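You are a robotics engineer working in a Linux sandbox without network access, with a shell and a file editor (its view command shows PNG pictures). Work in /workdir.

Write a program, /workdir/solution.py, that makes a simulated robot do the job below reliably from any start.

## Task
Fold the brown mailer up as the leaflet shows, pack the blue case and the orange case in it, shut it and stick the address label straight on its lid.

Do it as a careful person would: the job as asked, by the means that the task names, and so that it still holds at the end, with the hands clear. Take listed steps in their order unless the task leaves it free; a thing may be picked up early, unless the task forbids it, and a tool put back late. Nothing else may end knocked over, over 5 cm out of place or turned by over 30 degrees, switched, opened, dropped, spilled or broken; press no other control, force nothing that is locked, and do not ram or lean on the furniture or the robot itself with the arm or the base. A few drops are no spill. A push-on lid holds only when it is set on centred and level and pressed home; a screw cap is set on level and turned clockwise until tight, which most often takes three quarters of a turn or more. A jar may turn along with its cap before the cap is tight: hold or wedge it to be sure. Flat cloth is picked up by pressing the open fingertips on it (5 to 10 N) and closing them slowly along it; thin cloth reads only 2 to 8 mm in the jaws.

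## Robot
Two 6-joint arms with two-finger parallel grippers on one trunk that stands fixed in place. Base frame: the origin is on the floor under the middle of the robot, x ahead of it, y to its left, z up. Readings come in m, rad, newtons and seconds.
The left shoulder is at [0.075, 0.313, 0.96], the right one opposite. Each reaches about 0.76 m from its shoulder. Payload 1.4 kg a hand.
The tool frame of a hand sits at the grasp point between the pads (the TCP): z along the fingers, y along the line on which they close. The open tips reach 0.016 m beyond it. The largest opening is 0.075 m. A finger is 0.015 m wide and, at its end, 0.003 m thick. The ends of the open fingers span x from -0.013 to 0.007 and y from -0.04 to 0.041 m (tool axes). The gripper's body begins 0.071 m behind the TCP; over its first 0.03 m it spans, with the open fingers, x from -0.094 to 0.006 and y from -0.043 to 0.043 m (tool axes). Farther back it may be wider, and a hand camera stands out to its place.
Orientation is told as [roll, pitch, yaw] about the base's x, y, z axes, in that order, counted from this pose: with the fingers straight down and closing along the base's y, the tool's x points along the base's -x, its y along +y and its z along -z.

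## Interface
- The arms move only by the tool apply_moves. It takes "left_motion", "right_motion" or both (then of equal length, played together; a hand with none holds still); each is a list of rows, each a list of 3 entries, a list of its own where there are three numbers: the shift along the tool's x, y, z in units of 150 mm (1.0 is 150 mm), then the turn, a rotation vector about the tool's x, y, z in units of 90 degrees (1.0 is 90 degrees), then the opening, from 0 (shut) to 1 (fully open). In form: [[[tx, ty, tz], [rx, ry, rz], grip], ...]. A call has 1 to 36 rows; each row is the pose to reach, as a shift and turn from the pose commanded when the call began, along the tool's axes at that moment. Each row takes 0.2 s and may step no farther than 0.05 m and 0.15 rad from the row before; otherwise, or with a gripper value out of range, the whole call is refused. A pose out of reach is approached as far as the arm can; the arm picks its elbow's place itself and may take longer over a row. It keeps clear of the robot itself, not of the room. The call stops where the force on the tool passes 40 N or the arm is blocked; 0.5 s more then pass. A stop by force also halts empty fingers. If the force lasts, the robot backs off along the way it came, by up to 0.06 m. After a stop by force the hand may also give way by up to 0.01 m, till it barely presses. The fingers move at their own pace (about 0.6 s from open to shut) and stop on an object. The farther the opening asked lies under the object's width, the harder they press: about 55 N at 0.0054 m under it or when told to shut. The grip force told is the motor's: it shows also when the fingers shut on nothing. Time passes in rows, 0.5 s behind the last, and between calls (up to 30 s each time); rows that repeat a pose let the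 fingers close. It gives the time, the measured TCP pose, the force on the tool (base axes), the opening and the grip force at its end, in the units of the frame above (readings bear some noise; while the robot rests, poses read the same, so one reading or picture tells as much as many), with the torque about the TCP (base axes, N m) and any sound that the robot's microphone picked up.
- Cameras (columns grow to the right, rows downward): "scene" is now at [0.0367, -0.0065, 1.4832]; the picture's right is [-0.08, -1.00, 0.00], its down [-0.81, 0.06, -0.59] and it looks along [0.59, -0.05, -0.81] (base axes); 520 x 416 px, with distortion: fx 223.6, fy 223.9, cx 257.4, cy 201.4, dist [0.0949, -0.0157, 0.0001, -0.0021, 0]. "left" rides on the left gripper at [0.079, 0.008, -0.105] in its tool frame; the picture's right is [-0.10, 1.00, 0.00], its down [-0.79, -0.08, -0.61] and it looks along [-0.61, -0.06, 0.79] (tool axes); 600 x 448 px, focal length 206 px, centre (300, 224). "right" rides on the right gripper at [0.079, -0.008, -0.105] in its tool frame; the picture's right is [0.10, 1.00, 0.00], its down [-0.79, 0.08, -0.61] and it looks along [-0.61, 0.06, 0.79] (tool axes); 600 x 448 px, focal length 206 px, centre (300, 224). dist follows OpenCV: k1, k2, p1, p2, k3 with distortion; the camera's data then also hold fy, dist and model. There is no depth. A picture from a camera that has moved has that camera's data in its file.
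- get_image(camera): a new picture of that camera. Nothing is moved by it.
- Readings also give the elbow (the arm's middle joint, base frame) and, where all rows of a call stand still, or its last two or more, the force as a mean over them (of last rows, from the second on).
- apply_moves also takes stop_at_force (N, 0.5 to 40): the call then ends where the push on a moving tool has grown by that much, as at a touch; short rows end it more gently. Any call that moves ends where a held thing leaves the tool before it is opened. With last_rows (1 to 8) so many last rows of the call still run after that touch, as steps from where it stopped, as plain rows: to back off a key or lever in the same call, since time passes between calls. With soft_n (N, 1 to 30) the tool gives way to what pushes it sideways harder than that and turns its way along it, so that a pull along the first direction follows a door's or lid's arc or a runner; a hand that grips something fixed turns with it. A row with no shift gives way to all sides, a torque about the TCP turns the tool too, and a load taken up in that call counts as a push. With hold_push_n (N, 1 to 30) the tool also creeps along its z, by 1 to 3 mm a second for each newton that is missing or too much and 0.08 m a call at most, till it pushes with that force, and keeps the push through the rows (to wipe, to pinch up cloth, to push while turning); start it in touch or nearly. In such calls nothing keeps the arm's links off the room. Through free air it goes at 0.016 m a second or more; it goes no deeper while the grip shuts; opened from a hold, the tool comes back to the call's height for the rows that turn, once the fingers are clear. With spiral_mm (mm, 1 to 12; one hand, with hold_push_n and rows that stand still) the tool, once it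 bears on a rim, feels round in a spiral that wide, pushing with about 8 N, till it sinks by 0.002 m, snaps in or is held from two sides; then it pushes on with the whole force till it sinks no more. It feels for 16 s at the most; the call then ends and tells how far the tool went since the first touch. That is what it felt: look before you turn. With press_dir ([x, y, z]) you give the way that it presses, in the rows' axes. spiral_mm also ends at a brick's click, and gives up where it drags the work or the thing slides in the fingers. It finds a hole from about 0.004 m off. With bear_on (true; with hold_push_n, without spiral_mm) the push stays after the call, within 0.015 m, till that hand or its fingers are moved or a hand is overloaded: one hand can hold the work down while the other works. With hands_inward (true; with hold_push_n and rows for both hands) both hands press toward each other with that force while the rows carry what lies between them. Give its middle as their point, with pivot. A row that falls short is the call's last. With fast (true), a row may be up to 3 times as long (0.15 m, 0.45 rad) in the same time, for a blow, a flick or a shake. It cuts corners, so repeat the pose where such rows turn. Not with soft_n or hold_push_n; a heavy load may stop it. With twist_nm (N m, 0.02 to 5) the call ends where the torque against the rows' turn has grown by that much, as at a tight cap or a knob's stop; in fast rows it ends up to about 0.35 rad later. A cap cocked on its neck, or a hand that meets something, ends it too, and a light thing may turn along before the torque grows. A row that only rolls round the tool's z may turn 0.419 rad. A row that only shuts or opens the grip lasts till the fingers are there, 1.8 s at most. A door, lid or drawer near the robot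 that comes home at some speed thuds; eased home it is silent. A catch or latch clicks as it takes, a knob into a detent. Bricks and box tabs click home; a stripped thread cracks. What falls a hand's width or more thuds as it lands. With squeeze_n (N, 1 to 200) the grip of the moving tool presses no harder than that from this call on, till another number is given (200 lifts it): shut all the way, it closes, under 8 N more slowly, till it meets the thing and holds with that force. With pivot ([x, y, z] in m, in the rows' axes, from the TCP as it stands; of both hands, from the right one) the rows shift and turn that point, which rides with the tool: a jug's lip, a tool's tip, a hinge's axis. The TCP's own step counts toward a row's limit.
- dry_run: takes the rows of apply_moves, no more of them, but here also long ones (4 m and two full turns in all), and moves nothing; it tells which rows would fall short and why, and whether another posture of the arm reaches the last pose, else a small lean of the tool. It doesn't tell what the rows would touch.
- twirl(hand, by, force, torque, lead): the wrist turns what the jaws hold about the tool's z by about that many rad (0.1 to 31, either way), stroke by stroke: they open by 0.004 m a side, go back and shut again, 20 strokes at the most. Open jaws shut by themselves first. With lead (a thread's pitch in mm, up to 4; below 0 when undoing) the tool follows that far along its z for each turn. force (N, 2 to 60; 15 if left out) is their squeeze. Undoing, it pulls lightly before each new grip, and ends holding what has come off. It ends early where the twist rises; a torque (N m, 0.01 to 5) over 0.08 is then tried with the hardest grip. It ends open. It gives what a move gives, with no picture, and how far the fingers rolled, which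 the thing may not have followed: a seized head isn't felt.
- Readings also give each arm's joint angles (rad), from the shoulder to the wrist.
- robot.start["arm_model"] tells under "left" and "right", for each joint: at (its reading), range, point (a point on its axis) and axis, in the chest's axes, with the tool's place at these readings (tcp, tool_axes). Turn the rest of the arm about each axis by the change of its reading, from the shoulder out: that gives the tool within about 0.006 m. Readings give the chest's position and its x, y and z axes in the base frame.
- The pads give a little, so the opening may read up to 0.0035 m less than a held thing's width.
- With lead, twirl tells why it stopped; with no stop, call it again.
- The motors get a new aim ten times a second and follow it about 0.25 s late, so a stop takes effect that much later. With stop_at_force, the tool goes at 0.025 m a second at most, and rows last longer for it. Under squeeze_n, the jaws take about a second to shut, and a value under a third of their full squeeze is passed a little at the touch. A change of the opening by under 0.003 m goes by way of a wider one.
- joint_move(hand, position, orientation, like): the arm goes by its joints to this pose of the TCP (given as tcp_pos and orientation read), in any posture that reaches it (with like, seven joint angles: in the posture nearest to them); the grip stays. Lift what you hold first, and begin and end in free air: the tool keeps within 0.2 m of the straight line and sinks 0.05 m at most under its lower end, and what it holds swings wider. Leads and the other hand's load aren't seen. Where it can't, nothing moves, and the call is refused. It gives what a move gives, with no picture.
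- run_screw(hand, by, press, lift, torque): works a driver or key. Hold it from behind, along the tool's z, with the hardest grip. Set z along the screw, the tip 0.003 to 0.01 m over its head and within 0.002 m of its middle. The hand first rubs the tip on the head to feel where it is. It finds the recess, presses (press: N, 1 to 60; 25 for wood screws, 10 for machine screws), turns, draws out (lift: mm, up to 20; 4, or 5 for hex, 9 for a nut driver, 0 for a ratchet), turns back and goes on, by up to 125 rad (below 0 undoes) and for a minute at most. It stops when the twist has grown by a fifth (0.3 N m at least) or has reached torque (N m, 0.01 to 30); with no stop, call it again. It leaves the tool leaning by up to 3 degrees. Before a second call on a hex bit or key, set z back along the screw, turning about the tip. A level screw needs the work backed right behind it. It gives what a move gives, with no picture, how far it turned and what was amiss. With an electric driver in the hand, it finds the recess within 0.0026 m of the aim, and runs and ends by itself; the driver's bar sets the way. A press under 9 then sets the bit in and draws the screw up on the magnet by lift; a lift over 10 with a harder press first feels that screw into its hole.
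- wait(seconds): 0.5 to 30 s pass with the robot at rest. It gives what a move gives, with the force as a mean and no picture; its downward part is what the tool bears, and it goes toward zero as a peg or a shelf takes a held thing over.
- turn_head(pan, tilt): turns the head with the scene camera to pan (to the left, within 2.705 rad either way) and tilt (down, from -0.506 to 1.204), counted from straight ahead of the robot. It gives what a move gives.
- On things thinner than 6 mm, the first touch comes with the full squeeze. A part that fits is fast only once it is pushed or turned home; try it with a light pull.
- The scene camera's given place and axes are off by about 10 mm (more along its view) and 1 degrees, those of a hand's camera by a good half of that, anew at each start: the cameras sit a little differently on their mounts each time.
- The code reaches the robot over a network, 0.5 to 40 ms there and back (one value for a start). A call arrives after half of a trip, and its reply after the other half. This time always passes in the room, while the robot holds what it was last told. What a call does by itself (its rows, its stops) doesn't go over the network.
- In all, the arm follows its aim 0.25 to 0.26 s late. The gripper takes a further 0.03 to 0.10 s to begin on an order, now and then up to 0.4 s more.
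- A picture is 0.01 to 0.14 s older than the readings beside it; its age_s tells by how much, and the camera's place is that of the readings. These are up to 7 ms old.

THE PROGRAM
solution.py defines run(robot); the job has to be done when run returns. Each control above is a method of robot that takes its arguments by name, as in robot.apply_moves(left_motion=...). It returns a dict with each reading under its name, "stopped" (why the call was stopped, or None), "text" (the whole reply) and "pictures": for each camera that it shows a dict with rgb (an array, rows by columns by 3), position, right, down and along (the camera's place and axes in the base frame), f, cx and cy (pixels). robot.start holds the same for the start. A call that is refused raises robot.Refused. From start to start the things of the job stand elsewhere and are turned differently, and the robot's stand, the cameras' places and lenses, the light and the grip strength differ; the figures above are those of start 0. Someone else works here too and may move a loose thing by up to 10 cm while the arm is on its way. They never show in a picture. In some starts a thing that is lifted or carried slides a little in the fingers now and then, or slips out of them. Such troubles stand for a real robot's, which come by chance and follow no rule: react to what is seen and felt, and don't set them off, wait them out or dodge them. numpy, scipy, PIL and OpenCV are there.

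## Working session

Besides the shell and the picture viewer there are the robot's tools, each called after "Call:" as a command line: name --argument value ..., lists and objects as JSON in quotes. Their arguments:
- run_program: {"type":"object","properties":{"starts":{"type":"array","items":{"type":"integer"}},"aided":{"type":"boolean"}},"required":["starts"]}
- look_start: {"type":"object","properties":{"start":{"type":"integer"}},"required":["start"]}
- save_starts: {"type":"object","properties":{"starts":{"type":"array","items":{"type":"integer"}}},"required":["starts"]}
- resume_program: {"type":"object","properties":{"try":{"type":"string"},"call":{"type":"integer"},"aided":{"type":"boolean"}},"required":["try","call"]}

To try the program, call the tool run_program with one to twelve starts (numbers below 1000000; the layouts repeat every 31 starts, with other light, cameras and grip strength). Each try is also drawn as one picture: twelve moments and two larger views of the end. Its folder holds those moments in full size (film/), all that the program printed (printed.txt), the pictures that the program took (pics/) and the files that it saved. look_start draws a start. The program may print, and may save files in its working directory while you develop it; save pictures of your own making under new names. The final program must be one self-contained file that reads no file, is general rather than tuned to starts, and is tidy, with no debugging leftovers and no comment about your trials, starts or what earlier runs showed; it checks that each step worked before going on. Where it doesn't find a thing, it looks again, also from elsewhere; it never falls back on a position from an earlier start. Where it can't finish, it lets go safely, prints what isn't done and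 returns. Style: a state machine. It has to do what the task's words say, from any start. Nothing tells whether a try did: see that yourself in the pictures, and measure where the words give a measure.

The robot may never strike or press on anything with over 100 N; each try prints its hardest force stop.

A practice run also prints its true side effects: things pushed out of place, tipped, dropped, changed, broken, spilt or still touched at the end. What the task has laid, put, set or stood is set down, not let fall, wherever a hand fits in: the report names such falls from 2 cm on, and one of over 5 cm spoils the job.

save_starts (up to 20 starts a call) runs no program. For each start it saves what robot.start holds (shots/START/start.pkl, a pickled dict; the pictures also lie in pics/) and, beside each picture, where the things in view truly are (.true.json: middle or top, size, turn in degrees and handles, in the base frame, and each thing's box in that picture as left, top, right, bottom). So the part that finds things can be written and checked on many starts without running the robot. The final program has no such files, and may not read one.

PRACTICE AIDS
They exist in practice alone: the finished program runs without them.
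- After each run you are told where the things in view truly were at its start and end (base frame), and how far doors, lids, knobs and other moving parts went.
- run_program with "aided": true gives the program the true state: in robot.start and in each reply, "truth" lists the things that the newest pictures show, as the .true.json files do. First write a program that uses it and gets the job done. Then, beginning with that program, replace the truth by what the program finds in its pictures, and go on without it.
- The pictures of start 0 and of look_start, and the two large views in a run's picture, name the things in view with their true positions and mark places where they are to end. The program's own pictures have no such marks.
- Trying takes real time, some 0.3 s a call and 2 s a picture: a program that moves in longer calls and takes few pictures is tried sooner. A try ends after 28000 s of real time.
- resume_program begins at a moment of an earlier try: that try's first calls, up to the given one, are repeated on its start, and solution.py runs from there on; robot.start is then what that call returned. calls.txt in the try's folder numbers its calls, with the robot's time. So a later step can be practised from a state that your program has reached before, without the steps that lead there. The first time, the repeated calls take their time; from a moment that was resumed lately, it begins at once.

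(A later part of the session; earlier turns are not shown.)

```bash
cd /workdir; cat src/c_model.py src/d_plan.py
```

```text
# ---------------------------------------------------------------- shapes of the mailer and the arms

CARD = 0.003
FLOOR_X, FLOOR_Y, EAR_X, WALL = 83.3, 49.4, 80.0, 55.2
LID_X, LID_Y, FLAP_Y = 72.0, 104.7, 200.2


def both_ways(half):
    return half + [(-x, y) for x, y in half[::-1] if x]


def panel_table():
    """Each panel: its parent, a point and the axis of its crease, and its outline in the flat blank (mm)."""
    panels = {
        "floor": (None, (0, FLOOR_Y), -EX, both_ways([(FLOOR_X, -FLOOR_Y), (FLOOR_X, FLOOR_Y)])),
        "front": ("floor", (0, -FLOOR_Y), -EX, both_ways([(0, -93.5), (8, -97), (12, -104), (80, -104), (80, -FLOOR_Y)])),
        "back": ("floor", (0, FLOOR_Y), EX, both_ways([(80, FLOOR_Y), (80, LID_Y)])),
        "lid": ("back", (0, LID_Y), EX, both_ways([(LID_X, LID_Y), (LID_X, FLAP_Y)])),
        "flap": ("lid", (0, FLAP_Y), EX, both_ways([(67.3, FLAP_Y), (67.3, 225), (64.5, 237), (57, 245), (45, 248)]))}
    ear = [(80, 52.7), (120, 52.7), (124.3, 57), (124.3, 87), (100, 101), (80, 102.5)]
    at_sides = {
        "front ear": ("front", EAR_X, [(x, -y) for x, y in ear[::-1]]),
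        "back ear": ("back", EAR_X, ear),
        "outer": ("floor", FLOOR_X, [(FLOOR_X, -51.2), (138.5, -51.2), (138.5, 51.2), (FLOOR_X, 51.2)]),
        "top": ("outer", 138.5, [(138.5, -47), (145, -47), (145, 47), (138.5, 47)]),
        "inner": ("top", 145, [(145, -46.7), (198.3, -44), (198.3, -9), (201, -9), (201, 9), (198.3, 9), (198.3, 44), (145, 46.7)]),
        "wing": ("lid", LID_X, [(72, 107), (80, 108), (90, 113.5), (105, 128.5), (117, 147), (117, 176.5), (72, 193)])}
    for hand in HANDS:
        s = -SIDE[hand]
        for name, (parent, crease, outline) in at_sides.items():
            parent = parent if parent in panels else hand + " " + parent
            panels[hand + " " + name] = (parent, (s * crease, 0), -s * EY, [(s * x, y) for x, y in outline[::s]])
    return {name: (parent, np.array([*point, 500 * CARD]) / 1000, axis, np.array([[x, y, 500 * CARD] for x, y in outline]) / 1000)
            for name, (parent, point, axis, outline) in panels.items()}


PANELS = panel_table()


class Thing:
    """Something on the table: its place in metres, its turns and folds in degrees. Its own points are in millimetres."""

    def __init__(self, **state):
        self.state = state
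        self.middle = np.array([self["x"], self["y"], TABLE + self["z"]])
        self.R = rot_z(self["yaw"] * DEG) @ rot_y(self["roll"] * DEG) @ rot_x(self["pitch"] * DEG)

    def __getitem__(self, name):
        return self.state.get(name, 0.0)

    def but(self, changes=None, **more):
        return type(self)(**self.state | (changes or {}) | more)

    def at(self, x, y, z):
        return self.middle + self.way(x, y, z) / 1000

    def way(self, x, y, z):
        return self.R @ np.array([x, y, z], float)

    def own(self, point):
        return (point - self.middle) @ self.R * 1000

    def placed(self, own, point, yaw):
        """The thing turned to a yaw, with one of its own points at a point of the table."""
        x, y = np.array(point[:2]) - rot_z(yaw * DEG)[:2, :2] @ own / 1000
        return self.but(x=x, y=y, yaw=yaw)

    def toward(self, other, t):
        return self.but(x=self["x"] + (other["x"] - self["x"]) * t, y=self["y"] + (other["y"] - self["y"]) * t,
                        yaw=self["yaw"] + wrap(other["yaw"] - self["yaw"], 360) * t)


class Block(Thing):
    """A box that stands on its middle point."""
    SIZE = np.zeros(3)

    def slabs(self):
        """The plates that it is made of: their axes, origin, outline in their middle plane and thickness."""
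        corners = np.array([(1, -1, 1), (1, 1, 1), (-1, 1, 1), (-1, -1, 1)]) * self.SIZE / 2
        return [(self.R, self.middle, corners, self.SIZE[2])]

    def distance(self, points):
        own = (points - self.middle) @ self.R
        out = np.c_[abs(own[:, :2]) - self.SIZE[:2] / 2, own[:, 2] - self.SIZE[2]]
        return np.linalg.norm(np.maximum(out, 0), axis=1) + np.minimum(out.max(1), 0)


class Case(Block):
    SIZE = np.array([0.044, 0.078, 0.017])


class Feeder(Block):
    SIZE = np.array([0.12, 0.118, 0.075])


class Label(Block):
    SIZE = np.array([0.05, 0.07, 0.0004])


class Mailer(Thing):
    """The blank with its folds. Its x runs to its right side, its y to the lid. "plate" lifts the floor off the back wall.
    With "propped", its height is such that its lowest corner touches the table."""

    def __init__(self, **state):
        super().__init__(**state)
        if self["propped"]:
            self.middle[2] += TABLE + CARD / 2 - min((outline @ R[2] + t[2]).min() for R, t, outline, _ in self.slabs())
            del self.frames

    @cached_property
    def frames(self):
        """For each panel the turn and shift that take it from the flat blank to its place in the room."""
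        frames = {None: (self.R, self.middle)}
        for name, (parent, point, axis, _) in PANELS.items():
            R, t = frames[parent]
            angle = self[name] + (self["plate"] if name in ("floor", "back") else 0)
            turn = rot(axis * angle * DEG)
            frames[name] = R @ turn, t + R @ (point - turn @ point)
        del frames[None]
        return frames

    def slabs(self):
        return [(R, t, PANELS[name][3], CARD) for name, (R, t) in self.frames.items()]

    def on(self, panel, x, y, z=1.5):
        """Where a point of the flat blank is now, and the axes of its panel."""
        R, t = self.frames[panel]
        return R @ [x, y, z] / 1000 + t, R


def polygon_distance(points, outline):
    """Distance of plane points from a polygon, below zero inside it."""
    a, d = outline[None, :, :2], (np.roll(outline, -1, 0) - outline)[None, :, :2]
    w = points[:, None, :2] - a
    t = np.clip(np.sum(w * d, 2) / np.sum(d * d, 2), 0, 1)
    distance = np.linalg.norm(w - t[..., None] * d, axis=2).min(1)
    crossing = ((w[..., 1] < 0) != (w[..., 1] < d[..., 1])) & (w[..., 0] < w[..., 1] * d[..., 0] / (d[..., 1] + 1e-12))
    return np.where(crossing.sum(1) % 2, -distance, distance)


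def clearing(way, mailer, panel):
    """How far beside a panel the fingers pass through its plane; below zero if they pierce it."""
    R, t = mailer.frames[panel]
    tip, back = (way.tip - t) @ R, -way.R[:, 2] @ R
    length = (CARD / 2 - tip[2]) / (back[2] + 1e-9)
    return polygon_distance((tip + back * length)[None], PANELS[panel][3])[0] if 0 < length < 0.08 else 1.0


def finger_balls():
    """Balls (x, y, z, radius) that fill one finger, with its pad in the plane y = 0."""
    balls = []
    for z, flare in ((14.5, -7), (11, -11), (6, -16), (0, -21), (-8, -28), (-18, -37), (-30, -49), (-44, -66), (-60, -90)):
        r = min(1.5 + 0.13 * (14.5 - z), 11)
        balls += [(x, r, z, r) for x in np.linspace(flare + r, 6 - r, 2 + int((6 - flare) / (2 * r + 2)))]
    return np.array(balls + [(x, 11, -78, 13) for x in np.linspace(-81, -7, 4)]) / 1000


FINGER_BALLS = finger_balls()
HAND_BALLS = np.array([(x, y, -86, 16) for x in (-78, -55, -32, -10) for y in (-28, -9, 9, 28)]
                      + [(-44, 0, z, 31) for z in (-112, -135, -160, -185)]
                      + [(x, 0, -105, 12) for x in (0, 20, 40, 60)] + [(82, 0, -115, 27)]) / 1000
CAMERA_BALL = 2 * len(FINGER_BALLS) + len(HAND_BALLS) - 1


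def arm_balls(hand, way):
    """Balls that fill an arm at a waypoint."""
    finger = FINGER_BALLS + [0, way.grip * OPENING / 2, 0, 0]
    balls = np.vstack([finger, finger * [1, -1, 1, 1], HAND_BALLS])
    balls[:, :3] = balls[:, :3] @ way.R.T + way.p
    points, axes = chain(hand, joints_for(hand, way.p, way.R))[2:]
    outward = SIDE[hand] * axes[4]
    links = [(*(points[4] + outward * d), 0.033) for d in (0.04, 0.065)] + [(*(points[3] + points[4]) / 2 + outward * 0.035, 0.036)]
    links += [(*(points[3] + (points[2] - points[3]) * t), 0.042 + 0.015 * t) for t in np.linspace(0, 1, 8)]
    return np.vstack([balls, links])


def gap_between(a, b):
    return (np.linalg.norm(a[:, None, :3] - b[None, :, :3], axis=2) - a[:, 3:] - b[:, 3]).min()


# ---------------------------------------------------------------- finding a way through the room

PARK = {h: Way([0.3, 0.42 * SIDE[h], 1.0], DOWN, 1.0) for h in HANDS}
TRUNK_X, TRUNK_Z = 0.18, 0.888
LOAD_RADIUS = 0.01


def best_of(options, gaps_of, enough):
    """Of some (cost, option) pairs the one that gains most: its least gap, up to enough, less its cost. Also that gap."""
    best, gain, room = None, -np.inf, -np.inf
    for cost, option in sorted(options, key=lambda pair: pair[0]):
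        if enough - cost <= gain:
            break
        least = enough
        for gap in gaps_of(option):
            least = min(least, gap)
            if least - cost <= gain:
                break
        else:
            best, gain, room = option, least - cost, least
    return best, room


class Space:
    """What one arm has to keep clear of."""

    def __init__(self, arm, blocks, mailer=None, other=None):
        self.arm, self.hand, self.blocks = arm, arm.hand, dict(blocks)
        self.frames = mailer.frames if mailer else {}
        self.other = arm_balls(OTHER[arm.hand], other) if other else None

    def gaps(self, way):
        """The room that is left at a waypoint, to each thing."""
        balls = arm_balls(self.hand, way)
        if self.arm.holds and self.arm.load is not None:
            balls = np.vstack([balls, np.c_[self.arm.load @ way.R.T + way.p, np.full(len(self.arm.load), LOAD_RADIUS)]])
        points, radius = balls[:, :3], balls[:, 3]
        gaps = {"joints": 0.4 * self.arm.joint_margin(way), "table": (points[:, 2] - radius).min() - TABLE,
                "trunk": (np.maximum(points[:, 0] - TRUNK_X, points[:, 2] - TRUNK_Z) - radius).min(),
                "shoulder": np.hypot(*(balls[CAMERA_BALL, :2] - shoulder(self.hand)[:2])) - 0.1}
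        for name, block in self.blocks.items():
            gaps[name] = (block.distance(points) - radius).min()
        for name, (R, t) in self.frames.items():
            own = (points - t) @ R
            height = abs(own[:, 2] - CARD / 2)
            near = height - radius < 0.04
            if near.any():
                aside = np.maximum(polygon_distance(own[near], PANELS[name][3]), 0)
                gaps[name] = (np.hypot(aside, height[near]) - radius[near]).min() - CARD / 2
        if self.other is not None:
            gaps["other arm"] = gap_between(balls, self.other) - 0.01
        return gaps

    def gap(self, way, but=()):
        return min(gap for name, gap in self.gaps(way).items() if name not in but)

    def line(self, a, b):
        """Waypoints from one pose to another: straight for the tool when they are close, else for the joints."""
        qa, qb = joints_for(self.hand, a.p, a.R), joints_for(self.hand, b.p, b.R)
        n = int(max(np.linalg.norm(b.p - a.p) / 0.025, abs(qb - qa).max() / 0.09)) + 1
        steps = np.linspace(0, 1, n + 1)[1:]
        if abs(qb - qa).max() < 0.9 and np.allclose(a.R, b.R):
            return [a.toward(b, t) for t in steps]
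        return [Way(*chain(self.hand, qa + (qb - qa) * t)[:2], a.grip + (b.grip - a.grip) * t) for t in steps]

    def route(self, start, goal, margin=0.02):
        """A short clear chain of lines between two poses: by way of poses above and behind them, else of random ones."""
        if self.arm.joint_margin(goal) < -0.02:
            raise Trouble("a pose is out of the %s arm's reach" % self.hand)
        ends = [(end, min(margin, self.gap(end) - 0.002)) for end in (start, goal)]

        def clear(way):
            return self.gap(way) >= min([margin] + [gap + 0.1 * np.linalg.norm(way.p - end.p) for end, gap in ends])

        detours = [end.but(EZ * up - end.R[:, 2] * back + EY * SIDE[self.hand] * out) for end in (start, goal)
                   for up, back, out in ((0.04, 0, 0), (0, 0.05, 0), (0.04, 0.08, 0), (0.1, 0, 0), (0.05, 0.02, 0.1))]
        detours += [Way([x, y * SIDE[self.hand], z], DOWN, goal.grip) for x, y, z in ((0.3, 0.42, 1.0), (0.33, 0.25, 0.95))]
        nodes, checked = [start, goal], {}
        random = np.random.default_rng(0)
        qa, qb = joints_for(self.hand, start.p, start.R), joints_for(self.hand, goal.p, goal.R)
        for spread in (0.1, 0.2, 0.3, 0.5, 0.7, 0):
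            nodes += [way for way in detours if clear(way)]
            ways = self._search(nodes, checked, clear)
            if ways:
                return ways
            detours = [Way(*chain(self.hand, np.clip(qa + (qb - qa) * t + random.normal(0, spread, 6), Q_LOW + 0.08, Q_HIGH - 0.08))[:2],
                           goal.grip) for t in np.clip(random.uniform(-0.3, 1.3, 30), 0, 1)]

    def _search(self, nodes, checked, clear):
        """The shortest way from the first node to the second, testing lines only as they come into question."""
        joints = np.array([joints_for(self.hand, way.p, way.R) for way in nodes]) * [1.5, 1.5, 1.5, 1, 1, 0.4]
        cost = np.linalg.norm(joints[:, None] - joints, axis=2) + 0.2
        for leg in checked:
            if not checked[leg]:
                cost[leg] = np.inf
        for _ in range(120):
            length, before = dijkstra(cost, indices=0, return_predecessors=True)
            if not np.isfinite(length[1]):
                break
            legs, i = [], 1
            while i:
                legs.insert(0, (before[i], i))
                i = before[i]
            for leg in legs:
                if leg not in checked:
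                    ways = self.line(nodes[leg[0]], nodes[leg[1]])
                    order = sorted(range(len(ways)), key=lambda k: (k % 4, k))
                    checked[leg] = ways if all(clear(ways[k]) for k in order) else None
                if not checked[leg]:
                    cost[leg] = np.inf
                    break
            else:
                return [way for leg in legs for way in checked[leg]]
```

```bash
cd /workdir; cat src/e_see.py
```

```text
# ---------------------------------------------------------------- finding things in pictures

# For each colour: a strong and a weak channel, and the logarithm of their ratio (per unit of the table's warmth, and beyond).
TINTS = {"card": (0, 2, 1, 0.12), "orange": (0, 1, 0.4, 0.33), "blue": (2, 0, -1, 0.38), "paper": (2, 0, -1, -0.15)}


class View:
    """A picture without its distortion, the place and axes of its camera, and what the arms hide in it."""

    def __init__(self, picture, p, R, warmth=None, arms=()):
        self.p, self.R, self.warmth = p, R, warmth
        self.focal = np.array([picture["f"], picture.get("fy", picture["f"])])
        self.centre = np.array([picture["cx"], picture["cy"]])
        self.rgb = np.float32(picture["rgb"])
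        self.size = self.rgb.shape[1::-1]
        if "dist" in picture:
            K = np.array([[self.focal[0], 0, self.centre[0]], [0, self.focal[1], self.centre[1]], [0, 0, 1]])
            maps = cv2.initUndistortRectifyMap(K, np.array(picture["dist"], float), None, K, self.size, cv2.CV_32FC1)
            self.rgb = np.maximum(cv2.remap(self.rgb, *maps, cv2.INTER_CUBIC), 0)
        self.open = np.float32(self.rgb.max(2) > 0)
        for ball in arms:
            depth = self.depth(ball[:3])
            if depth > ball[3] + 0.02:
                radius = (ball[3] + 0.002 + 0.012 * depth) * self.focal[0] * np.linalg.norm(ball[:3] - p) / depth ** 2
                cv2.circle(self.open, tuple(np.int32(self.project(ball[:3]))), int(radius + 1), 0, -1)

    def depth(self, points):
        return (points - self.p) @ self.R[:, 2]

    def project(self, points):
        own = (points - self.p) @ self.R
        return np.clip(own[..., :2] / np.maximum(own[..., 2:], 0.005) * self.focal + self.centre, -3000, 3000)

    @cached_property
    def colour(self):
        """How much more red than blue each pixel holds, how much green beside them, and how bright it is; as logarithms."""
        red, green, blue = cv2.split(np.log(cv2.GaussianBlur(self.rgb, (0, 0), 0.7) + 4))
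        return red - blue, green - (red + blue) / 2, green

    @cached_property
    def table_light(self):
        return np.percentile(self.colour[2][abs(self.colour[0] - self.warmth) < 0.04], 70)

    def evidence(self, name):
        """For each pixel, how much it speaks for a thing of a colour."""
        warmth, light = self.colour[0] - self.warmth, self.colour[2] - self.table_light
        if name == "card":
            return np.where((warmth > 0.12) & (warmth < 0.95), 1.0, -1.0)
        if name == "dark":
            return np.where((warmth < -0.22) & (light < -0.5), 1.0, -0.5)
        if name == "bright":
            return np.where((warmth < -0.08) & (light > -0.25), 1.0, -0.5)
        return np.where((self.tint(name) > 8) & (light > -1.7), 1.0, 0.0)

    def tint(self, name):
        """A picture that is above zero on things of a colour, and blends evenly across their edges."""
        channels = cv2.split(self.rgb + 4)
        if name == "bright":
            return (channels[1] - 0.65 * np.exp(self.table_light)) / 4
        strong, weak, share, beyond = TINTS[name]
        ratio = np.exp((share * self.warmth + beyond) / 2)
        return channels[strong] / ratio - channels[weak] * ratio

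    def outline(self, thing):
        """A mask of what a thing would cover."""
        mask = np.zeros(self.size[::-1], np.uint8)
        for R, t, outline, thickness in thing.slabs():
            faces = np.vstack([outline + EZ * thickness / 2, outline - EZ * thickness / 2]) @ R.T + t
            cv2.fillConvexPoly(mask, cv2.convexHull(np.int32(self.project(faces) * 16)), 1, cv2.LINE_8, 4)
        return mask

    def filling(self, thing, colour="card"):
        """By how many pixels a colour outweighs others in a thing's outline."""
        return np.sum(self.outline(thing) * self.evidence(colour) * self.open)


def sample(image, pixels):
    pixels = np.float32(pixels)
    rows = pixels.reshape(-1, pixels.shape[-2], 2)
    return cv2.remap(np.float32(image), rows[..., 0], rows[..., 1], cv2.INTER_LINEAR).reshape(pixels.shape[:-1])


def plan_grid(x, y, z, step):
    """Points of a level grid over two ranges."""
    X, Y = np.meshgrid(np.arange(*x, step), np.arange(*y, step), indexing="ij")
    return np.stack([X, Y, np.full_like(X, z)], -1)


def table_warmth(view):
    """The table's colour: the shade that is most common along with that of the card, which is a fixed step warmer."""
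    pixels = view.project(plan_grid((0.25, 0.68), (-0.3, 0.35), TABLE, 0.004))
    warmth, _, light = (sample(channel, pixels) for channel in view.colour)
    warmth = warmth[(sample(view.open, pixels) > 0.99) & (light > 4.3)]
    shades = np.arange(-0.1, 0.45, 0.01)
    share = [np.mean(abs(warmth - w) < 0.03) * (np.mean(abs(warmth - w - 0.235) < 0.04) + 0.02) for w in shades]
    return float(np.median(warmth[abs(warmth - shades[np.argmax(share)]) < 0.05]))


def search(view, thing, evidence, turns, x, y, height=0.0, step=0.004):
    """Try a thing at all places of two ranges and at some turns: the best one, and how well the evidence fills it."""
    reach = max(np.linalg.norm(outline @ R.T + t - thing.middle, axis=1).max() for R, t, outline, _ in thing.slabs()) + 0.03
    n = int(reach / step)
    grid = plan_grid((x[0] - n * step, x[1] + n * step), (y[0] - n * step, y[1] + n * step), TABLE + height, step)
    field = sample(evidence * view.open, view.project(grid))
    near = view.project(plan_grid((-n - 0.01, n), (-n - 0.01, n), 0, 1) * step + [thing["x"], thing["y"], TABLE + height])
    best = (-np.inf, thing, 0.0)
    for turn in turns:
        turned = thing.but(yaw=thing["yaw"] + turn)
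        shape = sample(view.outline(turned), near)
        score = cv2.matchTemplate(field, shape, cv2.TM_CCORR)
        i, j = np.unravel_index(score.argmax(), score.shape)
        if score[i, j] > best[0]:
            best = score[i, j], turned.but(x=grid[i + n, j + n, 0], y=grid[i + n, j + n, 1]), score[i, j] / max(shape.sum(), 1)
    return best[1:]


def rim_of(thing, step=0.004):
    """Points along the rims of a thing's plates: the plate's number, the point and the way that the rim runs there."""
    rim = []
    for i, (_, _, outline, _) in enumerate(thing.slabs()):
        for a, b in zip(outline, np.roll(outline, -1, 0)):
            n = int(np.linalg.norm(b - a) / step - 0.5)
            rim += [(i, *(a + (b - a) * (k + 1) / (n + 1)), *unit(b - a)) for k in range(n)]
    rim = np.array(rim)
    return np.int32(rim[:, 0]), rim[:, 1:4], rim[:, 4:]


def carried(slabs, index, points):
    """Points of plates, taken into the room."""
    R, t = (np.array([slab[k] for slab in slabs])[index] for k in (0, 1))
    return np.einsum("nij,nj->ni", R, points) + t


def skyline(view, thing, rim):
    """The rim points that a view should show against the background: plate, point, and the outward way in the picture."""
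    slabs, (index, points, runs) = thing.slabs(), rim
    half = np.array([slab[3] / 2 for slab in slabs])[index, None] * EZ
    here, ahead, above = (view.project(carried(slabs, index, points + d)) for d in (0, runs * 1e-3, half))
    normal = (ahead - here)[:, ::-1] * [1, -1]
    length = np.linalg.norm(normal, axis=1)
    normal = np.vstack([normal, -normal]) / (np.tile(length, 2)[:, None] + 1e-9)
    index, length = np.tile(index, 2), np.tile(length, 2)
    points = np.tile(points, (2, 1)) + np.tile(half, (2, 1)) * np.sign(np.sum(np.tile(above - here, (2, 1)) * normal, 1))[:, None]
    room = carried(slabs, index, points)
    probes = view.project(room)[:, None] + normal[:, None] * np.array([2.0, 3.5])[:, None]
    depth = view.depth(room)
    keep = (sample(view.outline(thing), probes).max(1) < 0.3) & (sample(view.open, probes).min(1) > 0.99)
    keep &= (depth > 0.04) & (length * depth > 0.25e-3 * view.focal[0])
    return index[keep], points[keep], normal[keep]


def edge_offsets(tint, view, pixels, normals, spans):
    """How far outward of some pixels a colour ends, and whether it does so clearly."""
    steps = np.arange(-int(spans.max()) - 4, int(spans.max()) + 4.1, 0.5)
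    lines = pixels[:, None] + normals[:, None] * steps[:, None]
    profile, free = sample(tint, lines), sample(view.open, lines) > 0.99
    level = gaussian_filter1d(profile, 1.5)
    fall = -gaussian_filter1d(profile, 2.0, order=1)
    crossing = (np.roll(level, 4, 1) > 0) & (np.roll(level, -4, 1) < 0) & np.roll(free, 5, 1) & np.roll(free, -5, 1)
    peak = crossing & (fall >= np.roll(fall, 1, 1)) & (fall > np.roll(fall, -1, 1)) & (fall > 0.8) & (abs(steps) <= spans[:, None])
    k = np.clip(np.argmax(peak * np.sqrt(abs(fall)) * np.exp(-(steps / spans[:, None]) ** 2), 1), 1, len(steps) - 2)
    rows = np.arange(len(k))
    a, b, c = fall[rows, k - 1], fall[rows, k], fall[rows, k + 1]
    return steps[k] + 0.25 * np.clip((a - c) / (a - 2 * b + c - 1e-9), -1, 1), peak[rows, k]


class Fit:
    """A thing laid onto its skyline in some views. free tells what may change in its state, and by about how much."""

    def __init__(self, thing, views, free, colour="card"):
        names, prior = list(free), np.array(list(free.values()), float)
        start, rim = np.array([thing[name] for name in names]), rim_of(thing)
        tints = [view.tint(colour) for view in views]
        shift, information = np.zeros(len(names)), np.eye(len(names))
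        self.thing, self.count, self.share = thing, 0, 0.0
        for looseness in (1.0, 0.8, 0.55, 0.35, 0.2, 0.1, 0.05, 0.0):
            rows = self._measure(views, tints, rim, names, prior, looseness)
            if not rows:
                break
            slopes, offsets, found, spans, pixel = (np.concatenate(part) for part in zip(*rows))
            move = np.zeros(len(names))
            for tightness in (0.5, 0.35, 0.25, 0.2, 0.2):
                miss = offsets - slopes @ move
                weight = found / (1 + (miss / np.maximum(spans * tightness, np.maximum(0.7 * pixel, 1.2e-3))) ** 2) ** 2
                weight = weight / np.maximum(spans * tightness, 0.003) ** 2
                information = slopes.T @ (slopes * weight[:, None]) + np.eye(len(names))
                move = np.linalg.solve(information, slopes.T @ (weight * offsets) - shift)
            shift = shift + move
            self.thing = thing.but(dict(zip(names, start + shift * prior)))
            agrees = found & (abs(offsets - slopes @ move) < np.maximum(pixel, 0.002))
            self.count, self.share = int(agrees.sum()), float(agrees.mean())
        self.spread = dict(zip(names, np.sqrt(np.diag(np.linalg.inv(information))) * prior))

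    def _measure(self, views, tints, rim, names, prior, looseness):
        """For each skyline point, in metres across the view: how it moves with the state and where the edge is seen."""
        thing, rows = self.thing, []
        nudged = [thing.but({name: thing[name] + 0.01 * size}).slabs() for name, size in zip(names, prior)]
        for view, tint in zip(views, tints):
            index, points, normals = skyline(view, thing, rim)
            if len(index):
                room = carried(thing.slabs(), index, points)
                pixels, pixel = view.project(room), view.depth(room) / view.focal[0]
                slopes = np.array([np.sum((view.project(carried(slabs, index, points)) - pixels) * normals, 1) for slabs in nudged]).T * 100
                spans = np.minimum(np.maximum(2.5, 0.003 / pixel) + 2 * looseness * np.linalg.norm(slopes, axis=1), 45)
                offsets, found = edge_offsets(tint, view, pixels, normals, spans)
                rows.append((slopes * pixel[:, None], offsets * pixel, found, spans * pixel, pixel))
        return rows


def fingertip(rgb, finger):
    """The pixel of an open fingertip (0 or 1) in a hand's picture, if it stands against an even, bright ground."""
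    grey = rgb.mean(2)
    top, left = 150, 190
    part = grey[top:250, left:410]
    dark, bright = np.percentile(part, 5), np.percentile(part[:60], 60)
    mask = cv2.morphologyEx(np.uint8(part < dark + 0.42 * (bright - dark)), cv2.MORPH_OPEN, np.ones((3, 3), np.uint8))
    labels = cv2.connectedComponents(mask)[1]
    roots = labels[-1, 145:205] if finger else labels[-1, 15:80]
    if not roots.any():
        return None
    ys, xs = np.nonzero(labels == np.bincount(roots[roots > 0]).argmax())
    u, v = int(round(xs[ys <= ys.min() + 1].mean())) + left, ys.min() + top
    if ys.min() < 8 or (u > 300) != finger:
        return None
    patch = grey[v - 6:v + 7, u - 11:u + 12]
    ground = np.r_[patch[1:4, 5:-5].ravel(), patch[3:8, 3:6].ravel(), patch[3:8, -6:-3].ravel()]
    contrast = np.median(ground) - np.percentile(grey[v + 6:v + 12, u - 5:u + 6], 25)
    if ground.std() >= 0.1 * contrast:
        return None
    cover = np.clip((np.median(ground) - patch[:, 4:-4]) / contrast, -0.2, 1)
    width, solid = cover.sum(1), np.clip(cover - 0.15, 0, 1)
    k = np.argmax(width > 2)
    row = k - (width[k] - 2) / (width[k] - width[k - 1])
    return np.array([u + np.interp(row + 2, np.arange(13), solid @ np.arange(-7, 8) / (solid.sum(1) + 1e-9)), v - 6 + row])


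class Bench:
    """The table as the scene camera sees it: its near edge, and how far points are from whatever else stands on it."""
    X, Y, STEP = (0.08, 0.98), (-0.8, 0.85), 0.005

    def __init__(self, view, things):
        warmth, green, light = view.colour
        bare = (abs(warmth - view.warmth) < 0.075) & (light > view.table_light - 0.7)
        bare &= abs(green - np.median(green[bare])) < 0.05
        grid = plan_grid(self.X, self.Y, TABLE, self.STEP)
        x, y = grid[..., 0], grid[..., 1]
        wide = cv2.morphologyEx(np.uint8(sample(bare, view.project(grid)) > 0.5), cv2.MORPH_OPEN, np.ones((5, 5), np.uint8))
        columns = wide.sum(0) > 12
        self.edge = np.median(x[wide.argmax(0), 0][columns & (y[0] < 0.5)]) + 0.008
        on_table = (x > self.edge + 0.012) & (y > y[0][columns].min() + 0.02)
        for thing in things:
            bare |= cv2.dilate(view.outline(thing), np.ones((9, 9), np.uint8)) > 0
        taken = on_table & (sample(bare, view.project(grid)) < 0.5)
        _, labels, stats, _ = cv2.connectedComponentsWithStats(np.uint8(taken))
        taken &= stats[labels, cv2.CC_STAT_AREA] > 5
        self.levels = []
        for height, probes in ((0.018, ()), (0.095, (0.015, 0.03, 0.045)), (0.27, (0.07, 0.1, 0.13, 0.16))):
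            for z in probes:
                taken &= sample(~bare * view.open, view.project(grid + EZ * z)) > 0.5
            taken &= (x > self.edge + 0.36) | (height < 0.1)
            self.levels.append((height, self.signed_distance(taken)))

    def signed_distance(self, taken):
        solid = cv2.morphologyEx(np.uint8(taken), cv2.MORPH_CLOSE, np.ones((9, 9), np.uint8))
        outside, inside = (cv2.distanceTransform(mask, cv2.DIST_L2, 5).clip(0, 200) for mask in (1 - solid, solid))
        return (outside - np.maximum(inside - 1, 0)) * self.STEP

    def distance(self, points):
        rows, columns = self.levels[0][1].shape
        i = np.clip(np.int32((points[:, 0] - self.X[0]) / self.STEP + 0.5), 0, rows - 1)
        j = np.clip(np.int32((points[:, 1] - self.Y[0]) / self.STEP + 0.5), 0, columns - 1)
        out = np.array([(field[i, j], points[:, 2] - TABLE - height) for height, field in self.levels])
        return (np.linalg.norm(np.maximum(out, 0), axis=1) + np.minimum(out.max(1), 0)).min(0)
```

```bash
cd /workdir; cat src/f_cell.py
```

```text
# ---------------------------------------------------------------- the robot at its table

CASES = ("blue", "orange")
FINGER_ENDS = np.array([[0.005, -0.039, TIP], [0.005, 0.039, TIP]])
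SHIFT_PER_WRIST_OFFSET = np.array([0.19, 0, -0.04])
LOOSE = {"x": 0.006, "y": 0.006, "yaw": 3}
ADRIFT = {"x": 0.008, "y": 0.008, "z": 0.012, "yaw": 2, "roll": 3, "pitch": 3}


def lean(tilt, toward):
    """The way that the fingers point when the wrist leans by some degrees toward an azimuth."""
    return rot_z(toward * DEG) @ rot_y(tilt * DEG) @ -EZ


def leanings(tilts, step=20):
    """Tool axes of many kinds, each with how far it leans."""
    return [(tilt, aim(lean(tilt, toward), rot_z(camera * DEG)[:, 0])) for tilt in tilts
            for toward in (range(0, 360, step) if tilt else [0]) for camera in range(0, 360, step)]


def camera_of(picture):
    return np.array(picture["position"], float), np.array([picture["right"], picture["down"], picture["along"]], float).T


class Cell(Rig):
    """The robot together with what it knows of the things on its table."""

    def __init__(self, robot):
        super().__init__(robot)
        self.mailer = self.bench = self.feeder = self.label = self.scene_camera = None
        self.cases, self.warmth, self.lens = {}, {}, {}
        for hand in HANDS:
            (p, R), (at, axes) = self[hand].read, camera_of(robot.start["pictures"][hand])
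            self.lens[hand] = R.T @ (at - p), R.T @ axes

    # ------------------------------------------------------------ going places

    def obstacles(self, but=()):
        things = self.cases | {"feeder": self.feeder, "bench": self.bench}
        return {name: thing for name, thing in things.items() if thing is not None and name not in but}

    def space(self, hand, mailer=None, other=None, but=()):
        return Space(self[hand], self.obstacles(but), None if "mailer" in but else mailer or self.mailer,
                     None if "other arm" in but else other or self[OTHER[hand]].now)

    def run(self, hand, *ways, **options):
        """Lead one hand through waypoints that nothing should stop it on."""
        self.run_both({hand: list(ways)}, **options)

    def run_both(self, paths, **options):
        arrived = self.move(paths, **options)
        for hand, arm in self.arms.items():
            if arm.goal.grip:
                arm.holds = 0.0
            elif arm.gap < 0.25 * arm.holds:
                arm.holds = 0.0
                raise Slipped("what the %s hand held has slipped out" % hand)
        if not arrived:
            raise Trouble("a move was stopped: %s" % (self.reply["stopped"] or "out of reach"))

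    def go(self, hand, way, margin=0.02, **space):
        """Take a hand to a waypoint through free air."""
        space, start = self.space(hand, **space), self[hand].goal
        ways = space.route(start, way, margin) or space.route(start, way, margin / 3) or space.route(start, way, -0.003)
        if not ways:
            raise Trouble("the %s arm finds no clear way" % hand)
        self.run(hand, *ways, step=0.045, turn=0.14)

    def park(self, *hands):
        for hand in hands or HANDS:
            if not self.parked(hand):
                self.go(hand, PARK[hand])

    def parked(self, hand):
        return np.linalg.norm(self[hand].goal.p - PARK[hand].p) < 0.01

    # ------------------------------------------------------------ looking

    def camera_at(self, hand, p, R):
        """Where a hand's camera is when its tool is at a pose."""
        arm, (at, axes) = self[hand], self.lens[hand]
        return p + R @ (arm.mount_p + arm.mount_R @ at), R @ arm.mount_R @ axes

    def look(self, camera="scene"):
        reply = self.robot.get_image(camera=camera)
        picture = reply["pictures"][camera]
        if camera == "scene":
            p, R = self.scene_camera or camera_of(picture)
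        else:
            p, R = self.camera_at(camera, *self[camera].pose)
        view = View(picture, p, R, self.warmth.get(camera), np.vstack([arm_balls(h, self[h].now) for h in HANDS]))
        if view.warmth is None:
            view.warmth = self.warmth[camera] = table_warmth(view)
        dev_view(self, camera, view, reply)  #DEV
        return view

    def peer(self, hand, point, eye):
        """A view of a point, which a hand's camera takes from a place in the room."""
        space, (at, axes) = self.space(hand), self.camera_at(hand, np.zeros(3), np.eye(3))
        options = []
        for _, R in leanings((0, 20, 40, 60)):
            off = np.linalg.norm(unit(point - eye) @ R @ axes - unit([0, -0.5, 1]))
            if off < 0.4:
                options.append((0.02 * off, Way(eye - R @ at, R, 1.0)))
        way, room = best_of(options, lambda way: [space.gap(way)], 0.03)
        note("peer room %.0f" % (room * 1000))  #DEV
        if room < 0.003:
            raise Trouble("the %s hand has no room to look from" % hand)
        self.go(hand, way)
        return self.look(hand)

    def find_blank(self, view, free):
        """Look for the flat blank anywhere on the table."""
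        rough, _ = search(view, Mailer(x=0.42), view.evidence("card"), range(0, 360, 6), (0.15, 0.7), (-0.35, 0.4), step=0.005)
        return Fit(rough, [view], free)

    def find_case(self, name, view, x=(0.15, 0.78), y=(-0.35, 0.55)):
        start = Case(x=np.mean(x), y=np.mean(y))
        rough, filled = search(view, start, view.evidence(name), range(0, 180, 12), x, y, height=0.012, step=0.003)
        fit = Fit(rough, [view], {"x": 0.004, "y": 0.004, "yaw": 8}, name)
        note("case", name, "filled %.2f" % filled, fit)  #DEV
        return fit.thing if filled > 0.15 and fit.count > 12 and fit.share > 0.28 else None

    def find_label(self, view):
        """The white label on the dark feeder, from which it stands out toward the robot."""
        feeder, filled = search(view, Feeder(x=0.5, y=-0.3), view.evidence("dark"), range(0, 90, 10),
                                (self.bench.edge + 0.07, 0.78), (-0.5, 0.1), height=0.05)
        rough, bright = search(view, Label(x=feeder["x"], y=feeder["y"], z=0.075), view.evidence("bright"), range(-175, 0, 10),
                               (feeder["x"] - 0.07, feeder["x"]), (feeder["y"] - 0.06, feeder["y"] + 0.06), height=0.075, step=0.003)
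        fit = Fit(rough, [view], {"x": 0.004, "y": 0.004, "yaw": 6}, "bright")
        note("label filled %.2f %.2f" % (filled, bright), fit)  #DEV
        if filled < 0.05 or bright < 0.25 or fit.share < 0.5:
            raise Trouble("the label isn't to be seen")
        self.set_label(fit.thing)

    def set_label(self, label):
        x, y, _ = label.at(0, 48, 0)
        self.label, self.feeder = label, Feeder(x=x, y=y, yaw=label["yaw"])

    def survey(self, view):
        """Find the cases, the label with its feeder and the rest of what stands on the table."""
        for name in CASES:
            self.cases[name] = self.find_case(name, view)
        self.bench = Bench(view, [])
        self.find_label(view)
        things = [thing for thing in (self.mailer, self.feeder, self.label, *self.cases.values()) if thing]
        self.bench = Bench(view, things)

    # ------------------------------------------------------------ learning where the hands and cameras truly are

    def sighting_poses(self, hand, count):
        """Postures as different as can be from which a hand's camera sees much of the blank."""
        space, random = self.space(hand, other=PARK[OTHER[hand]]), np.random.default_rng(1)
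        rim, poses = carried(self.mailer.slabs(), *rim_of(self.mailer, 0.03)[:2]), []
        for _ in range(6000):
            tip = self.mailer.at(0, 40, 0) + random.uniform([-0.17, -0.12, 0.07], [0.12, 0.3, 0.17]) * [1, SIDE[hand], 1]
            way = at_tip(tip, aim(lean(random.uniform(0, 70), random.uniform(0, 360)), random.normal(size=3) * [1, 1, 0]), 1.0)
            at, axes = self.camera_at(hand, way.p, way.R)
            x, y, z = ((rim - at) @ axes).T
            seen = (z > 0.08) & (z < 0.4) & (abs(x) < 1.3 * z) & (y > -z) & (y < 0.25 * abs(x) - 0.1 * z)
            if seen.mean() > 0.5 and space.gap(way) > 0.04:
                poses.append(way)
                if len(poses) == 8 * count:
                    break
        if len(poses) < count:
            raise Trouble("the %s hand finds too few places to look at the blank from" % hand)
        joints = np.array([joints_for(hand, way.p, way.R) for way in poses]) * [1.5, 1, 1, 1, 1.5, 0.7]
        apart = np.linalg.norm(joints[:, None] - joints, axis=2)
        chosen, tour = [apart.sum(1).argmin()], []
        while len(chosen) < count:
            chosen.append(apart[chosen].min(0).argmax())
        while chosen:
            tour.append(min(chosen, key=lambda k: apart[tour[-1], k] if tour else 0))
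            chosen.remove(tour[-1])
        return [poses[k] for k in tour]

    def sight_blank(self, view):
        """The pose of a view's camera in the blank's own frame, or None if the blank isn't well seen."""
        m = self.mailer
        rough, _ = search(view, m, view.evidence("card"), range(-9, 10, 3), (m["x"] - 0.08, m["x"] + 0.08),
                          (m["y"] - 0.08, m["y"] + 0.08), step=0.005)
        for start in (m, rough):
            fit = Fit(start, [view], ADRIFT)
            fit = Fit(fit.thing, [view], {name: size / 2 for name, size in ADRIFT.items()})
            if fit.count > 90 and fit.share > 0.8:
                return fit.thing.own(view.p) / 1000, fit.thing.R.T @ view.R

    def calibrate(self, count=11):
        """Work out the errors of the joints and of the cameras' mounts from many pictures of the flat blank."""
        shots, tips = [], {(hand, finger): [] for hand in HANDS for finger in (0, 1)}
        first = self.sight_blank(self.look())
        for hand in HANDS:
            for way in self.sighting_poses(hand, count):
                self.go(hand, way, margin=0.035)
                view = self.look(hand)
                shots.append([hand, sagged(hand, joints_for(hand, *self[hand].read)), view, None])
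                for finger in (0, 1):
                    pixel = fingertip(view.rgb, finger)
                    if pixel is not None:
                        tips[hand, finger].append((pixel - view.centre) / view.focal)
            self.park(hand)
        last = self.sight_blank(self.look())
        if not first or not last or np.linalg.norm(first[0] - last[0]) > 0.012:
            raise Trouble("the blank didn't lie still while it was looked at")
        for _ in range(3):
            for shot in shots:
                hand, q, view, sighting = shot
                view.p, view.R = self.camera_by_joints(hand, q)
                shot[3] = sighting or self.sight_blank(view)
            self.solve_errors([(hand, q, *sighting) for hand, q, _, sighting in shots if sighting], tips)
            if all(shot[3] for shot in shots):
                break
        note("sightings", [sum(1 for shot in shots if shot[0] == h and shot[3]) for h in HANDS], [len(t) for t in tips.values()])  #DEV
        if not all(tips.values()) or any(sum(1 for shot in shots if shot[0] == h and shot[3]) < 6 for h in HANDS):
            raise Trouble("the hands' cameras saw too little")
        self.scene_camera = self.mailer.at(*last[0] * 1000), self.mailer.R @ last[1]

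    def camera_by_joints(self, hand, q):
        p, R = chain(hand, q + self[hand].offsets)[:2]
        return self.camera_at(hand, p + self[hand].shift, R)

    def solve_errors(self, sightings, tips):
        """Fit the blank's place and each arm's joint offsets, shift and camera mount to the sightings and the fingertips."""
        def adopt(values):
            for arm, v in zip(self.arms.values(), values[3:].reshape(2, 15)):
                arm.offsets, arm.shift = v[:6], v[6:9] + v[3] * SHIFT_PER_WRIST_OFFSET
                arm.mount_p, arm.mount_R = v[9:12], rot(v[12:])
            self.mailer = self.mailer.but(x=values[0], y=values[1], yaw=values[2])

        def misses(values):
            adopt(values)
            out = [(values - usual) / spread]
            for hand, q, at, axes in sightings:
                p, R = self.camera_by_joints(hand, q)
                turn = rotvec(R @ (self.mailer.R @ axes).T)
                out += [(p - self.mailer.at(*at * 1000) + np.cross(turn, -EZ * at[2])) / 0.001, turn / (0.3 * DEG)]
            for (hand, finger), seen in tips.items():
                if seen:
                    p, R = self.camera_at(hand, np.zeros(3), np.eye(3))
                    end = (FINGER_ENDS[finger] - p) @ R
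                    out.append((end[:2] / end[2] - np.median(seen, 0)) / 0.0015)
            return np.concatenate(out)

        usual = np.r_[self.mailer["x"], self.mailer["y"], self.mailer["yaw"], np.tile(np.r_[USUAL_OFFSETS, USUAL_SHIFT, np.zeros(6)], 2)]
        spread = np.r_[0.03, 0.03, 3, np.tile([0.008, 0.008, 0.012, 0.05, 0.03, 0.04] + [0.004] * 3 + [0.008] * 3 + [0.012] * 3, 2)]
        solution = least_squares(misses, usual, x_scale=spread, loss="soft_l1", f_scale=1.5, max_nfev=20)
        adopt(solution.x)
        note("solved rms %.2f" % np.sqrt(np.mean(solution.fun ** 2)), *[(np.degrees(a.offsets), a.shift * 1e3) for a in self.arms.values()])  #DEV
        for arm in self.arms.values():
            arm.goal = Way(*arm.pose, arm.goal.grip)
```

```bash
cd /workdir; cat src/h_layout.py; cat trb l
```

```text
# ---------------------------------------------------------------- choosing where on the table each piece of work is done

WALLS_UP = {"front": 88, "back": 75}
BOXED = side_done("left") | side_done("right") | {"front": 82}
WINGS_IN = {"left wing": 95, "right wing": 95}
SHUT = BOXED | WINGS_IN | {"front": 88, "back": 90, "lid": 90, "flap": 90}
LABEL_X = 18
BLANK_MIDDLE = np.array([0.0, 40.0])


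def scoop_scenes(m, before):
    for r, tilt in ((123, 10), (124, 42), (98, 62)):
        yield m, {"left": end_way(m, 0, r, tilt, 0.3, above=-1)}


def handover_scenes(m, before):
    way = front_way(hanging(m).but(front=4), FRONT_GRASP).but(grip=0.9)
    yield hanging(m), {"left": lifted_way(hanging(m)), "right": way}
    yield hanging(m), {"left": lifted_way(hanging(m)).back(0.05, 0.6), "right": way.back(0.06)}
    for t in (0.3, 0.6):
        yield before.toward(m, t).but({name: angle * t for name, angle in HANG.items()}, propped=1), {}


def held_up(m):
    """A scene with the mailer in the right hand."""
    return m, {"right": front_way(m, FRONT_GRASP)}


def raising_scenes(m, before):
    for plate, front in ((20, 8), (50, 3), (84, 2)):
        yield held_up(m.but(plate=plate, front=front))
    yield held_up(before.toward(m, 0.6).but(pitch=-25, roll=6, propped=1))


def creasing_scenes(m, before):
    for plate in (84, 115, 150):
        yield held_up(m.but(plate=plate))
    for t in (0.25, 0.5, 0.75):
        yield held_up(spun(before, m, t).but(plate=80, z=0.008))


def left_scenes(m, before):
    yield from side_scenes(m, "left")
    yield held_up(m.but(front=8, plate=36))
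    for t in (0.3, 0.6, 0.8, 1):
        yield held_up(swung_back(before, m, t))


def right_scenes(m, before):
    yield from side_scenes(m, "right")
    yield before.toward(m, 0.5).but(WALLS_UP | side_done("left"), z=0.012), {}


def side_scenes(m, hand):
    m = m.but(WALLS_UP | (side_done("left") if hand == "right" else {}))
    holder = front_way(m, FRONT_GRASP) if hand == "left" else side_grip(m, "left")
    yield m, {OTHER[hand]: holder.but(push=-14 * EZ), hand: side_way(m, hand, 0, 0, 60, r=78, above=20)}
    for outer, rolled, tilt, grip in ((50, 0, 42, 0), (92, 30, 5, 0), (92, 95, 0, 0.8), (92, 180, 0, 0.2)):
        yield m.but(side_folds(hand, outer, rolled)), {hand: side_way(m, hand, outer, rolled, tilt, grip=grip)}


def closing_scenes(m, before):
    m = m.but(BOXED)
    for hand, x in (("left", -25), ("right", 25), ("right", BENDING_X)):
        yield m, {hand: flap_grip(m.but(flap=10), hand, x, 25, 0.8).back(0.05)}
        yield m, {hand: flap_grip(m.but(lid=-3, flap=28), hand, x, 20)}
    yield m, {"right": flap_grip(m.but(lid=-20, flap=116), "right", BENDING_X, 87)}
    yield m, {"left": flap_press(m.but(flap=60), 5, 1, off=25)}
    yield m, {"left": flap_span(m.but(back=90, lid=73, flap=104), 20, 26, 0), "right": lid_press(m.but(lid=84))}
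    for x in (-30, 30):
        yield m, {"left": case_grip(Case(x=m.at(x, 0, 0)[0], y=m.at(x, 0, 0)[1], yaw=m["yaw"]), 0.7)}
    yield m, {"left": wipe_way(m, LABEL_X, 30, 58)}


def labelling_scenes(m, hold):
    for point, rise in (((LABEL_X, -50, 75), 25), ((LABEL_X, -14, 62), 25), ((LABEL_X, -8, 120), 30)):
        yield m, {"right": label_way(m, hold, point, 0.16, rise)}


# For each piece of work: where the mailer best lies for it (x, y, yaw), and some moments of it and of the way there.
STATIONS = {
    "scoop": ((0.43, 0.08, -70), scoop_scenes),
    "handover": ((0.42, 0.07, -65), handover_scenes),
    "raising": ((0.425, 0.08, -66), raising_scenes),
    "creasing": ((0.385, 0.153, -150), creasing_scenes),
    "left": ((0.432, 0.05, -78), left_scenes),
    "right": ((0.44, 0.12, -85), right_scenes),
    "closing": ((0.41, 0.06, -78), closing_scenes)}


def rim_points(thing, step=0.02):
    slabs = thing.slabs()
    corners = [outline @ R.T + t for R, t, outline, _ in slabs]
    return np.vstack(corners + [carried(slabs, *rim_of(thing, step)[:2])])


BLANK_RIM = rim_points(Mailer(), 0.03) - [0, 0, TABLE]


def blank_between(a, b, t):
    """The flat blank part of the way between two places, turning about its middle."""
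    return a.placed(BLANK_MIDDLE, a.at(*BLANK_MIDDLE, 0) * (1 - t) + b.at(*BLANK_MIDDLE, 0) * t, a["yaw"] + (b["yaw"] - a["yaw"]) * t)


def strokes_between(a, b):
    """The places at which the strokes end that slide the blank from one place to another."""
    n = max(abs(b["yaw"] - a["yaw"]) / 52, np.linalg.norm(b.at(*BLANK_MIDDLE, 0) - a.at(*BLANK_MIDDLE, 0)) / 0.17)
    return [blank_between(a, b, k / np.ceil(n)) for k in range(1, int(np.ceil(n)) + 1)] if n > 0.02 else []


def swept(places):
    """The blank's rim all along its way through some places."""
    steps = [blank_between(a, b, t) for a, b in zip(places, places[1:]) for t in (0.2, 0.4, 0.6, 0.8, 1)]
    return [BLANK_RIM @ m.R.T + m.middle for m in steps]


class Layout(Cell):
    """The robot with a plan of its table."""

    def __init__(self, robot):
        super().__init__(robot)
        self.stations = {}
        self.label_hold = self.label_rise = None

    def scenes(self, name, m):
        names = list(STATIONS)
        yield from STATIONS[name][1](m, self.stations.get(names[names.index(name) - 1]))
        if name == "closing":
            yield from labelling_scenes(m.but(SHUT), self.label_hold)

    def choose_label_hold(self, boxes):
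        """A way to pinch the label that has room at the feeder, and also over a box in one of some places."""
        space = self.space("right", but=("mailer", "other arm", "feeder", *CASES))
        options = [(1e-4 * abs(swing) + 1e-4 * abs(rise - 25) + 0.001 * (camera < 0), ((swing, camera), rise))
                   for swing in range(-30, 51, 10) for camera in (1, -1) for rise in (15, 25, 35, 45, 52)]

        def gaps(option):
            hold, rise = option
            for point in ((0, -62, 13), (0, -24, 1), (0, -10, 75)):
                way = label_way(self.label, hold, point, 0.5, rise)
                yield min(space.gap(way, ["joints"]), 0.1 * self["right"].joint_margin(way))
            yield 0.1 * max(min(self["right"].joint_margin(ways["right"]) for _, ways in labelling_scenes(m, hold)) for m in boxes)

        (self.label_hold, self.label_rise), room = best_of(options, gaps, 0.02)
        note("label hold", self.label_hold, self.label_rise, "room %.0f" % (room * 1000))  #DEV

    def scene_gaps(self, scenes, but=()):
        """The room that the mailer and the arms have in some scenes: to other things, to the joints' stops and on the table."""
        things = self.obstacles(but)
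        for m, ways in scenes:
            for hand, way in ways.items():
                margin = self[hand].joint_margin(way)
                yield min(0.008 + 0.085 * margin, 0.4 * margin)
                gaps = Space(self[hand], things).gaps(way)
                yield min(gaps[name] for name in things)
                yield from (min(gaps[name] + 0.013, 3 * gaps[name]) for name in ("trunk", "shoulder"))
                if way.push[2] < -5:
                    asked = Way(*chain(hand, self[hand].aims(way))[:2], 0)
                    yield Space(self[hand], {}).gaps(asked)["trunk"] + 0.015
                if way.tip[2] < TABLE + 0.012 and hand == "left":
                    yield way.tip[0] - self.bench.edge
            rim = rim_points(m, 0.04)
            yield min(thing.distance(rim).min() for thing in things.values())
            yield min(m.at(x, -FLOOR_Y, 0)[0] for x in (-FLOOR_X, FLOOR_X)) - self.bench.edge + 0.025 + m.middle[2] - TABLE + m["plate"]

    def station_room(self, name, m):
        return min(self.scene_gaps(self.scenes(name, Mailer(x=m["x"], y=m["y"], yaw=m["yaw"])), CASES))

    def choose_station(self, name, but=()):
        x, y, yaw = STATIONS[name][0]
        options = [(0.06 * np.hypot(dx, 0.6 * dy) + 1.5e-4 * abs(turn), Mailer(x=x + dx, y=y + dy, yaw=yaw + turn))
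                   for dx in np.arange(-0.075, 0.08, 0.015) for dy in np.arange(-0.125, 0.13, 0.025) for turn in range(-35, 22, 7)]
        self.stations[name], room = best_of(options, lambda m: self.scene_gaps(self.scenes(name, m), but), 0.025)
        note("station", name, self.stations[name], "room %.0f" % (room * 1000))  #DEV

    def slide_path(self, but=()):
        """The places through which the blank slides to the first station in few strokes and clear of everything."""
        start, goal, things = self.mailer, self.stations["scoop"], self.obstacles(but).values()
        options, short = [], wrap(goal["yaw"] - start["yaw"], 360)
        for turn in (short, short - 360 * np.sign(short)) if abs(short) > 120 else (short,):
            end = goal.but(yaw=start["yaw"] + turn)
            stops = [[]] + [[start.placed(BLANK_MIDDLE, (x, y), start["yaw"] + turn * t) for t in shares]
                            for x in np.arange(0.37, 0.55, 0.035) for y in np.arange(-0.04, 0.22, 0.035) for shares in ((0.2,), (0.5,), (0, 1))]
            for places in ([start, *between, end] for between in stops):
                path = [start] + [m for a, b in zip(places, places[1:]) for m in strokes_between(a, b)]
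                length = sum(np.linalg.norm(b.at(*BLANK_MIDDLE, 0) - a.at(*BLANK_MIDDLE, 0)) for a, b in zip(path, path[1:]))
                options.append((0.003 * len(path) + 0.02 * length, path))

        def gaps(path):
            yield min(m.at(*BLANK_MIDDLE, 0)[0] for m in path[1:] or path) - self.bench.edge - 0.05
            for k, rim in enumerate(swept(path)):
                yield min(thing.distance(rim).min() for thing in things) + (0.008 if k == 0 else 0)

        path, room = best_of(options, gaps, 0.02)
        note("slide path", *path[1:], "room %.0f" % (room * 1000))  #DEV
        return path

    def work_balls(self):
        """Balls that fill what the mailer and the hands will sweep near the table."""
        parts = [np.c_[rim, np.zeros(len(rim))] for rim in swept(self.slide_path(but=CASES))]
        for name, station in self.stations.items():
            for m, ways in self.scenes(name, station):
                rim = rim_points(m)
                parts += [np.c_[rim, np.zeros(len(rim))]] + [arm_balls(hand, way) for hand, way in ways.items()]
        balls = np.vstack(parts)
        return balls[balls[:, 2] - balls[:, 3] < TABLE + 0.05]

    def case_room(self, name, case, mailer, forward=PACKING_LEAN):
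        """The room that the left hand has for taking up a case with some lean."""
        space = self.space("left", mailer, but=(name, "other arm"))
        ways = [case_grip(case, 0.9, forward).but(EZ * up) for up in (0, 0.05)]
        flat = [panel for panel, (R, t) in space.frames.items() if R[2, 2] > 0.99 and t[2] < TABLE + 0.004]
        return min(min(space.gap(way, ["table", "joints"] + flat), 0.12 * self["left"].joint_margin(way)) for way in ways)

    def parking_place(self, name, balls, forward):
        """A place for a case that is out of the way, and from which it can be packed later."""
        case, box, rim = self.cases[name], self.stations["closing"].but(BOXED), rim_points(self.mailer)
        others = self.obstacles([name]).values()
        options = [(0.01 * np.hypot(x - case["x"], y - case["y"]) + 3e-5 * abs(yaw + 90), Case(x=x, y=y, yaw=yaw))
                   for x in np.arange(self.bench.edge + 0.04, 0.68, 0.015) for y in np.arange(0.1, 0.56, 0.015)
                   for yaw in (-150, -120, -90, -60, -35)]

        def gaps(place):
            yield (place.distance(balls[:, :3]) - balls[:, 3]).min()
            yield place.distance(rim).min()
            corners = rim_points(place)
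            yield min(thing.distance(corners - EZ * 0.006).min() for thing in others) + 0.005
            yield corners[:, 0].min() - self.bench.edge + 0.015
            yield self.case_room(name, place, box) + 0.008
            yield self.case_room(name, place, self.mailer, forward) + 0.008

        place, room = best_of(options, gaps, 0.025)
        note("parking", name, place, "room %.0f" % (room * 1000))  #DEV
        return place, room
#!/bin/bash
# usage: tr RUN : troubles of a batch
for d in $(ls -d /workdir/runs/$1_start* | sort -t t -k3 -n); do echo "== ${d##*start}: $(grep -E "DONE|FAIL|GAVE" $d/log.txt | cut -c1-160 | tr '\n' ' ') $(grep -h "true label" $d/log.txt | tail -1 | cut -c11-)"; grep -h "TROUBLE" $d/log.txt | sed -E "s/\('(run|run_both|move|_play)', [0-9]+\),? ?//g; s/\] .*//; s/TROUBLE (Trouble)?//; s/[()']//g; s/, [0-9]+//g" | cut -c1-130; done
#!/bin/bash
# usage: l [start] [tail n]
d=$(ls -d /workdir/runs/*_start${1:-*}|tail -1); echo $d
cat $d/log.txt | cut -c1-220 | tail -${2:-1000}
```

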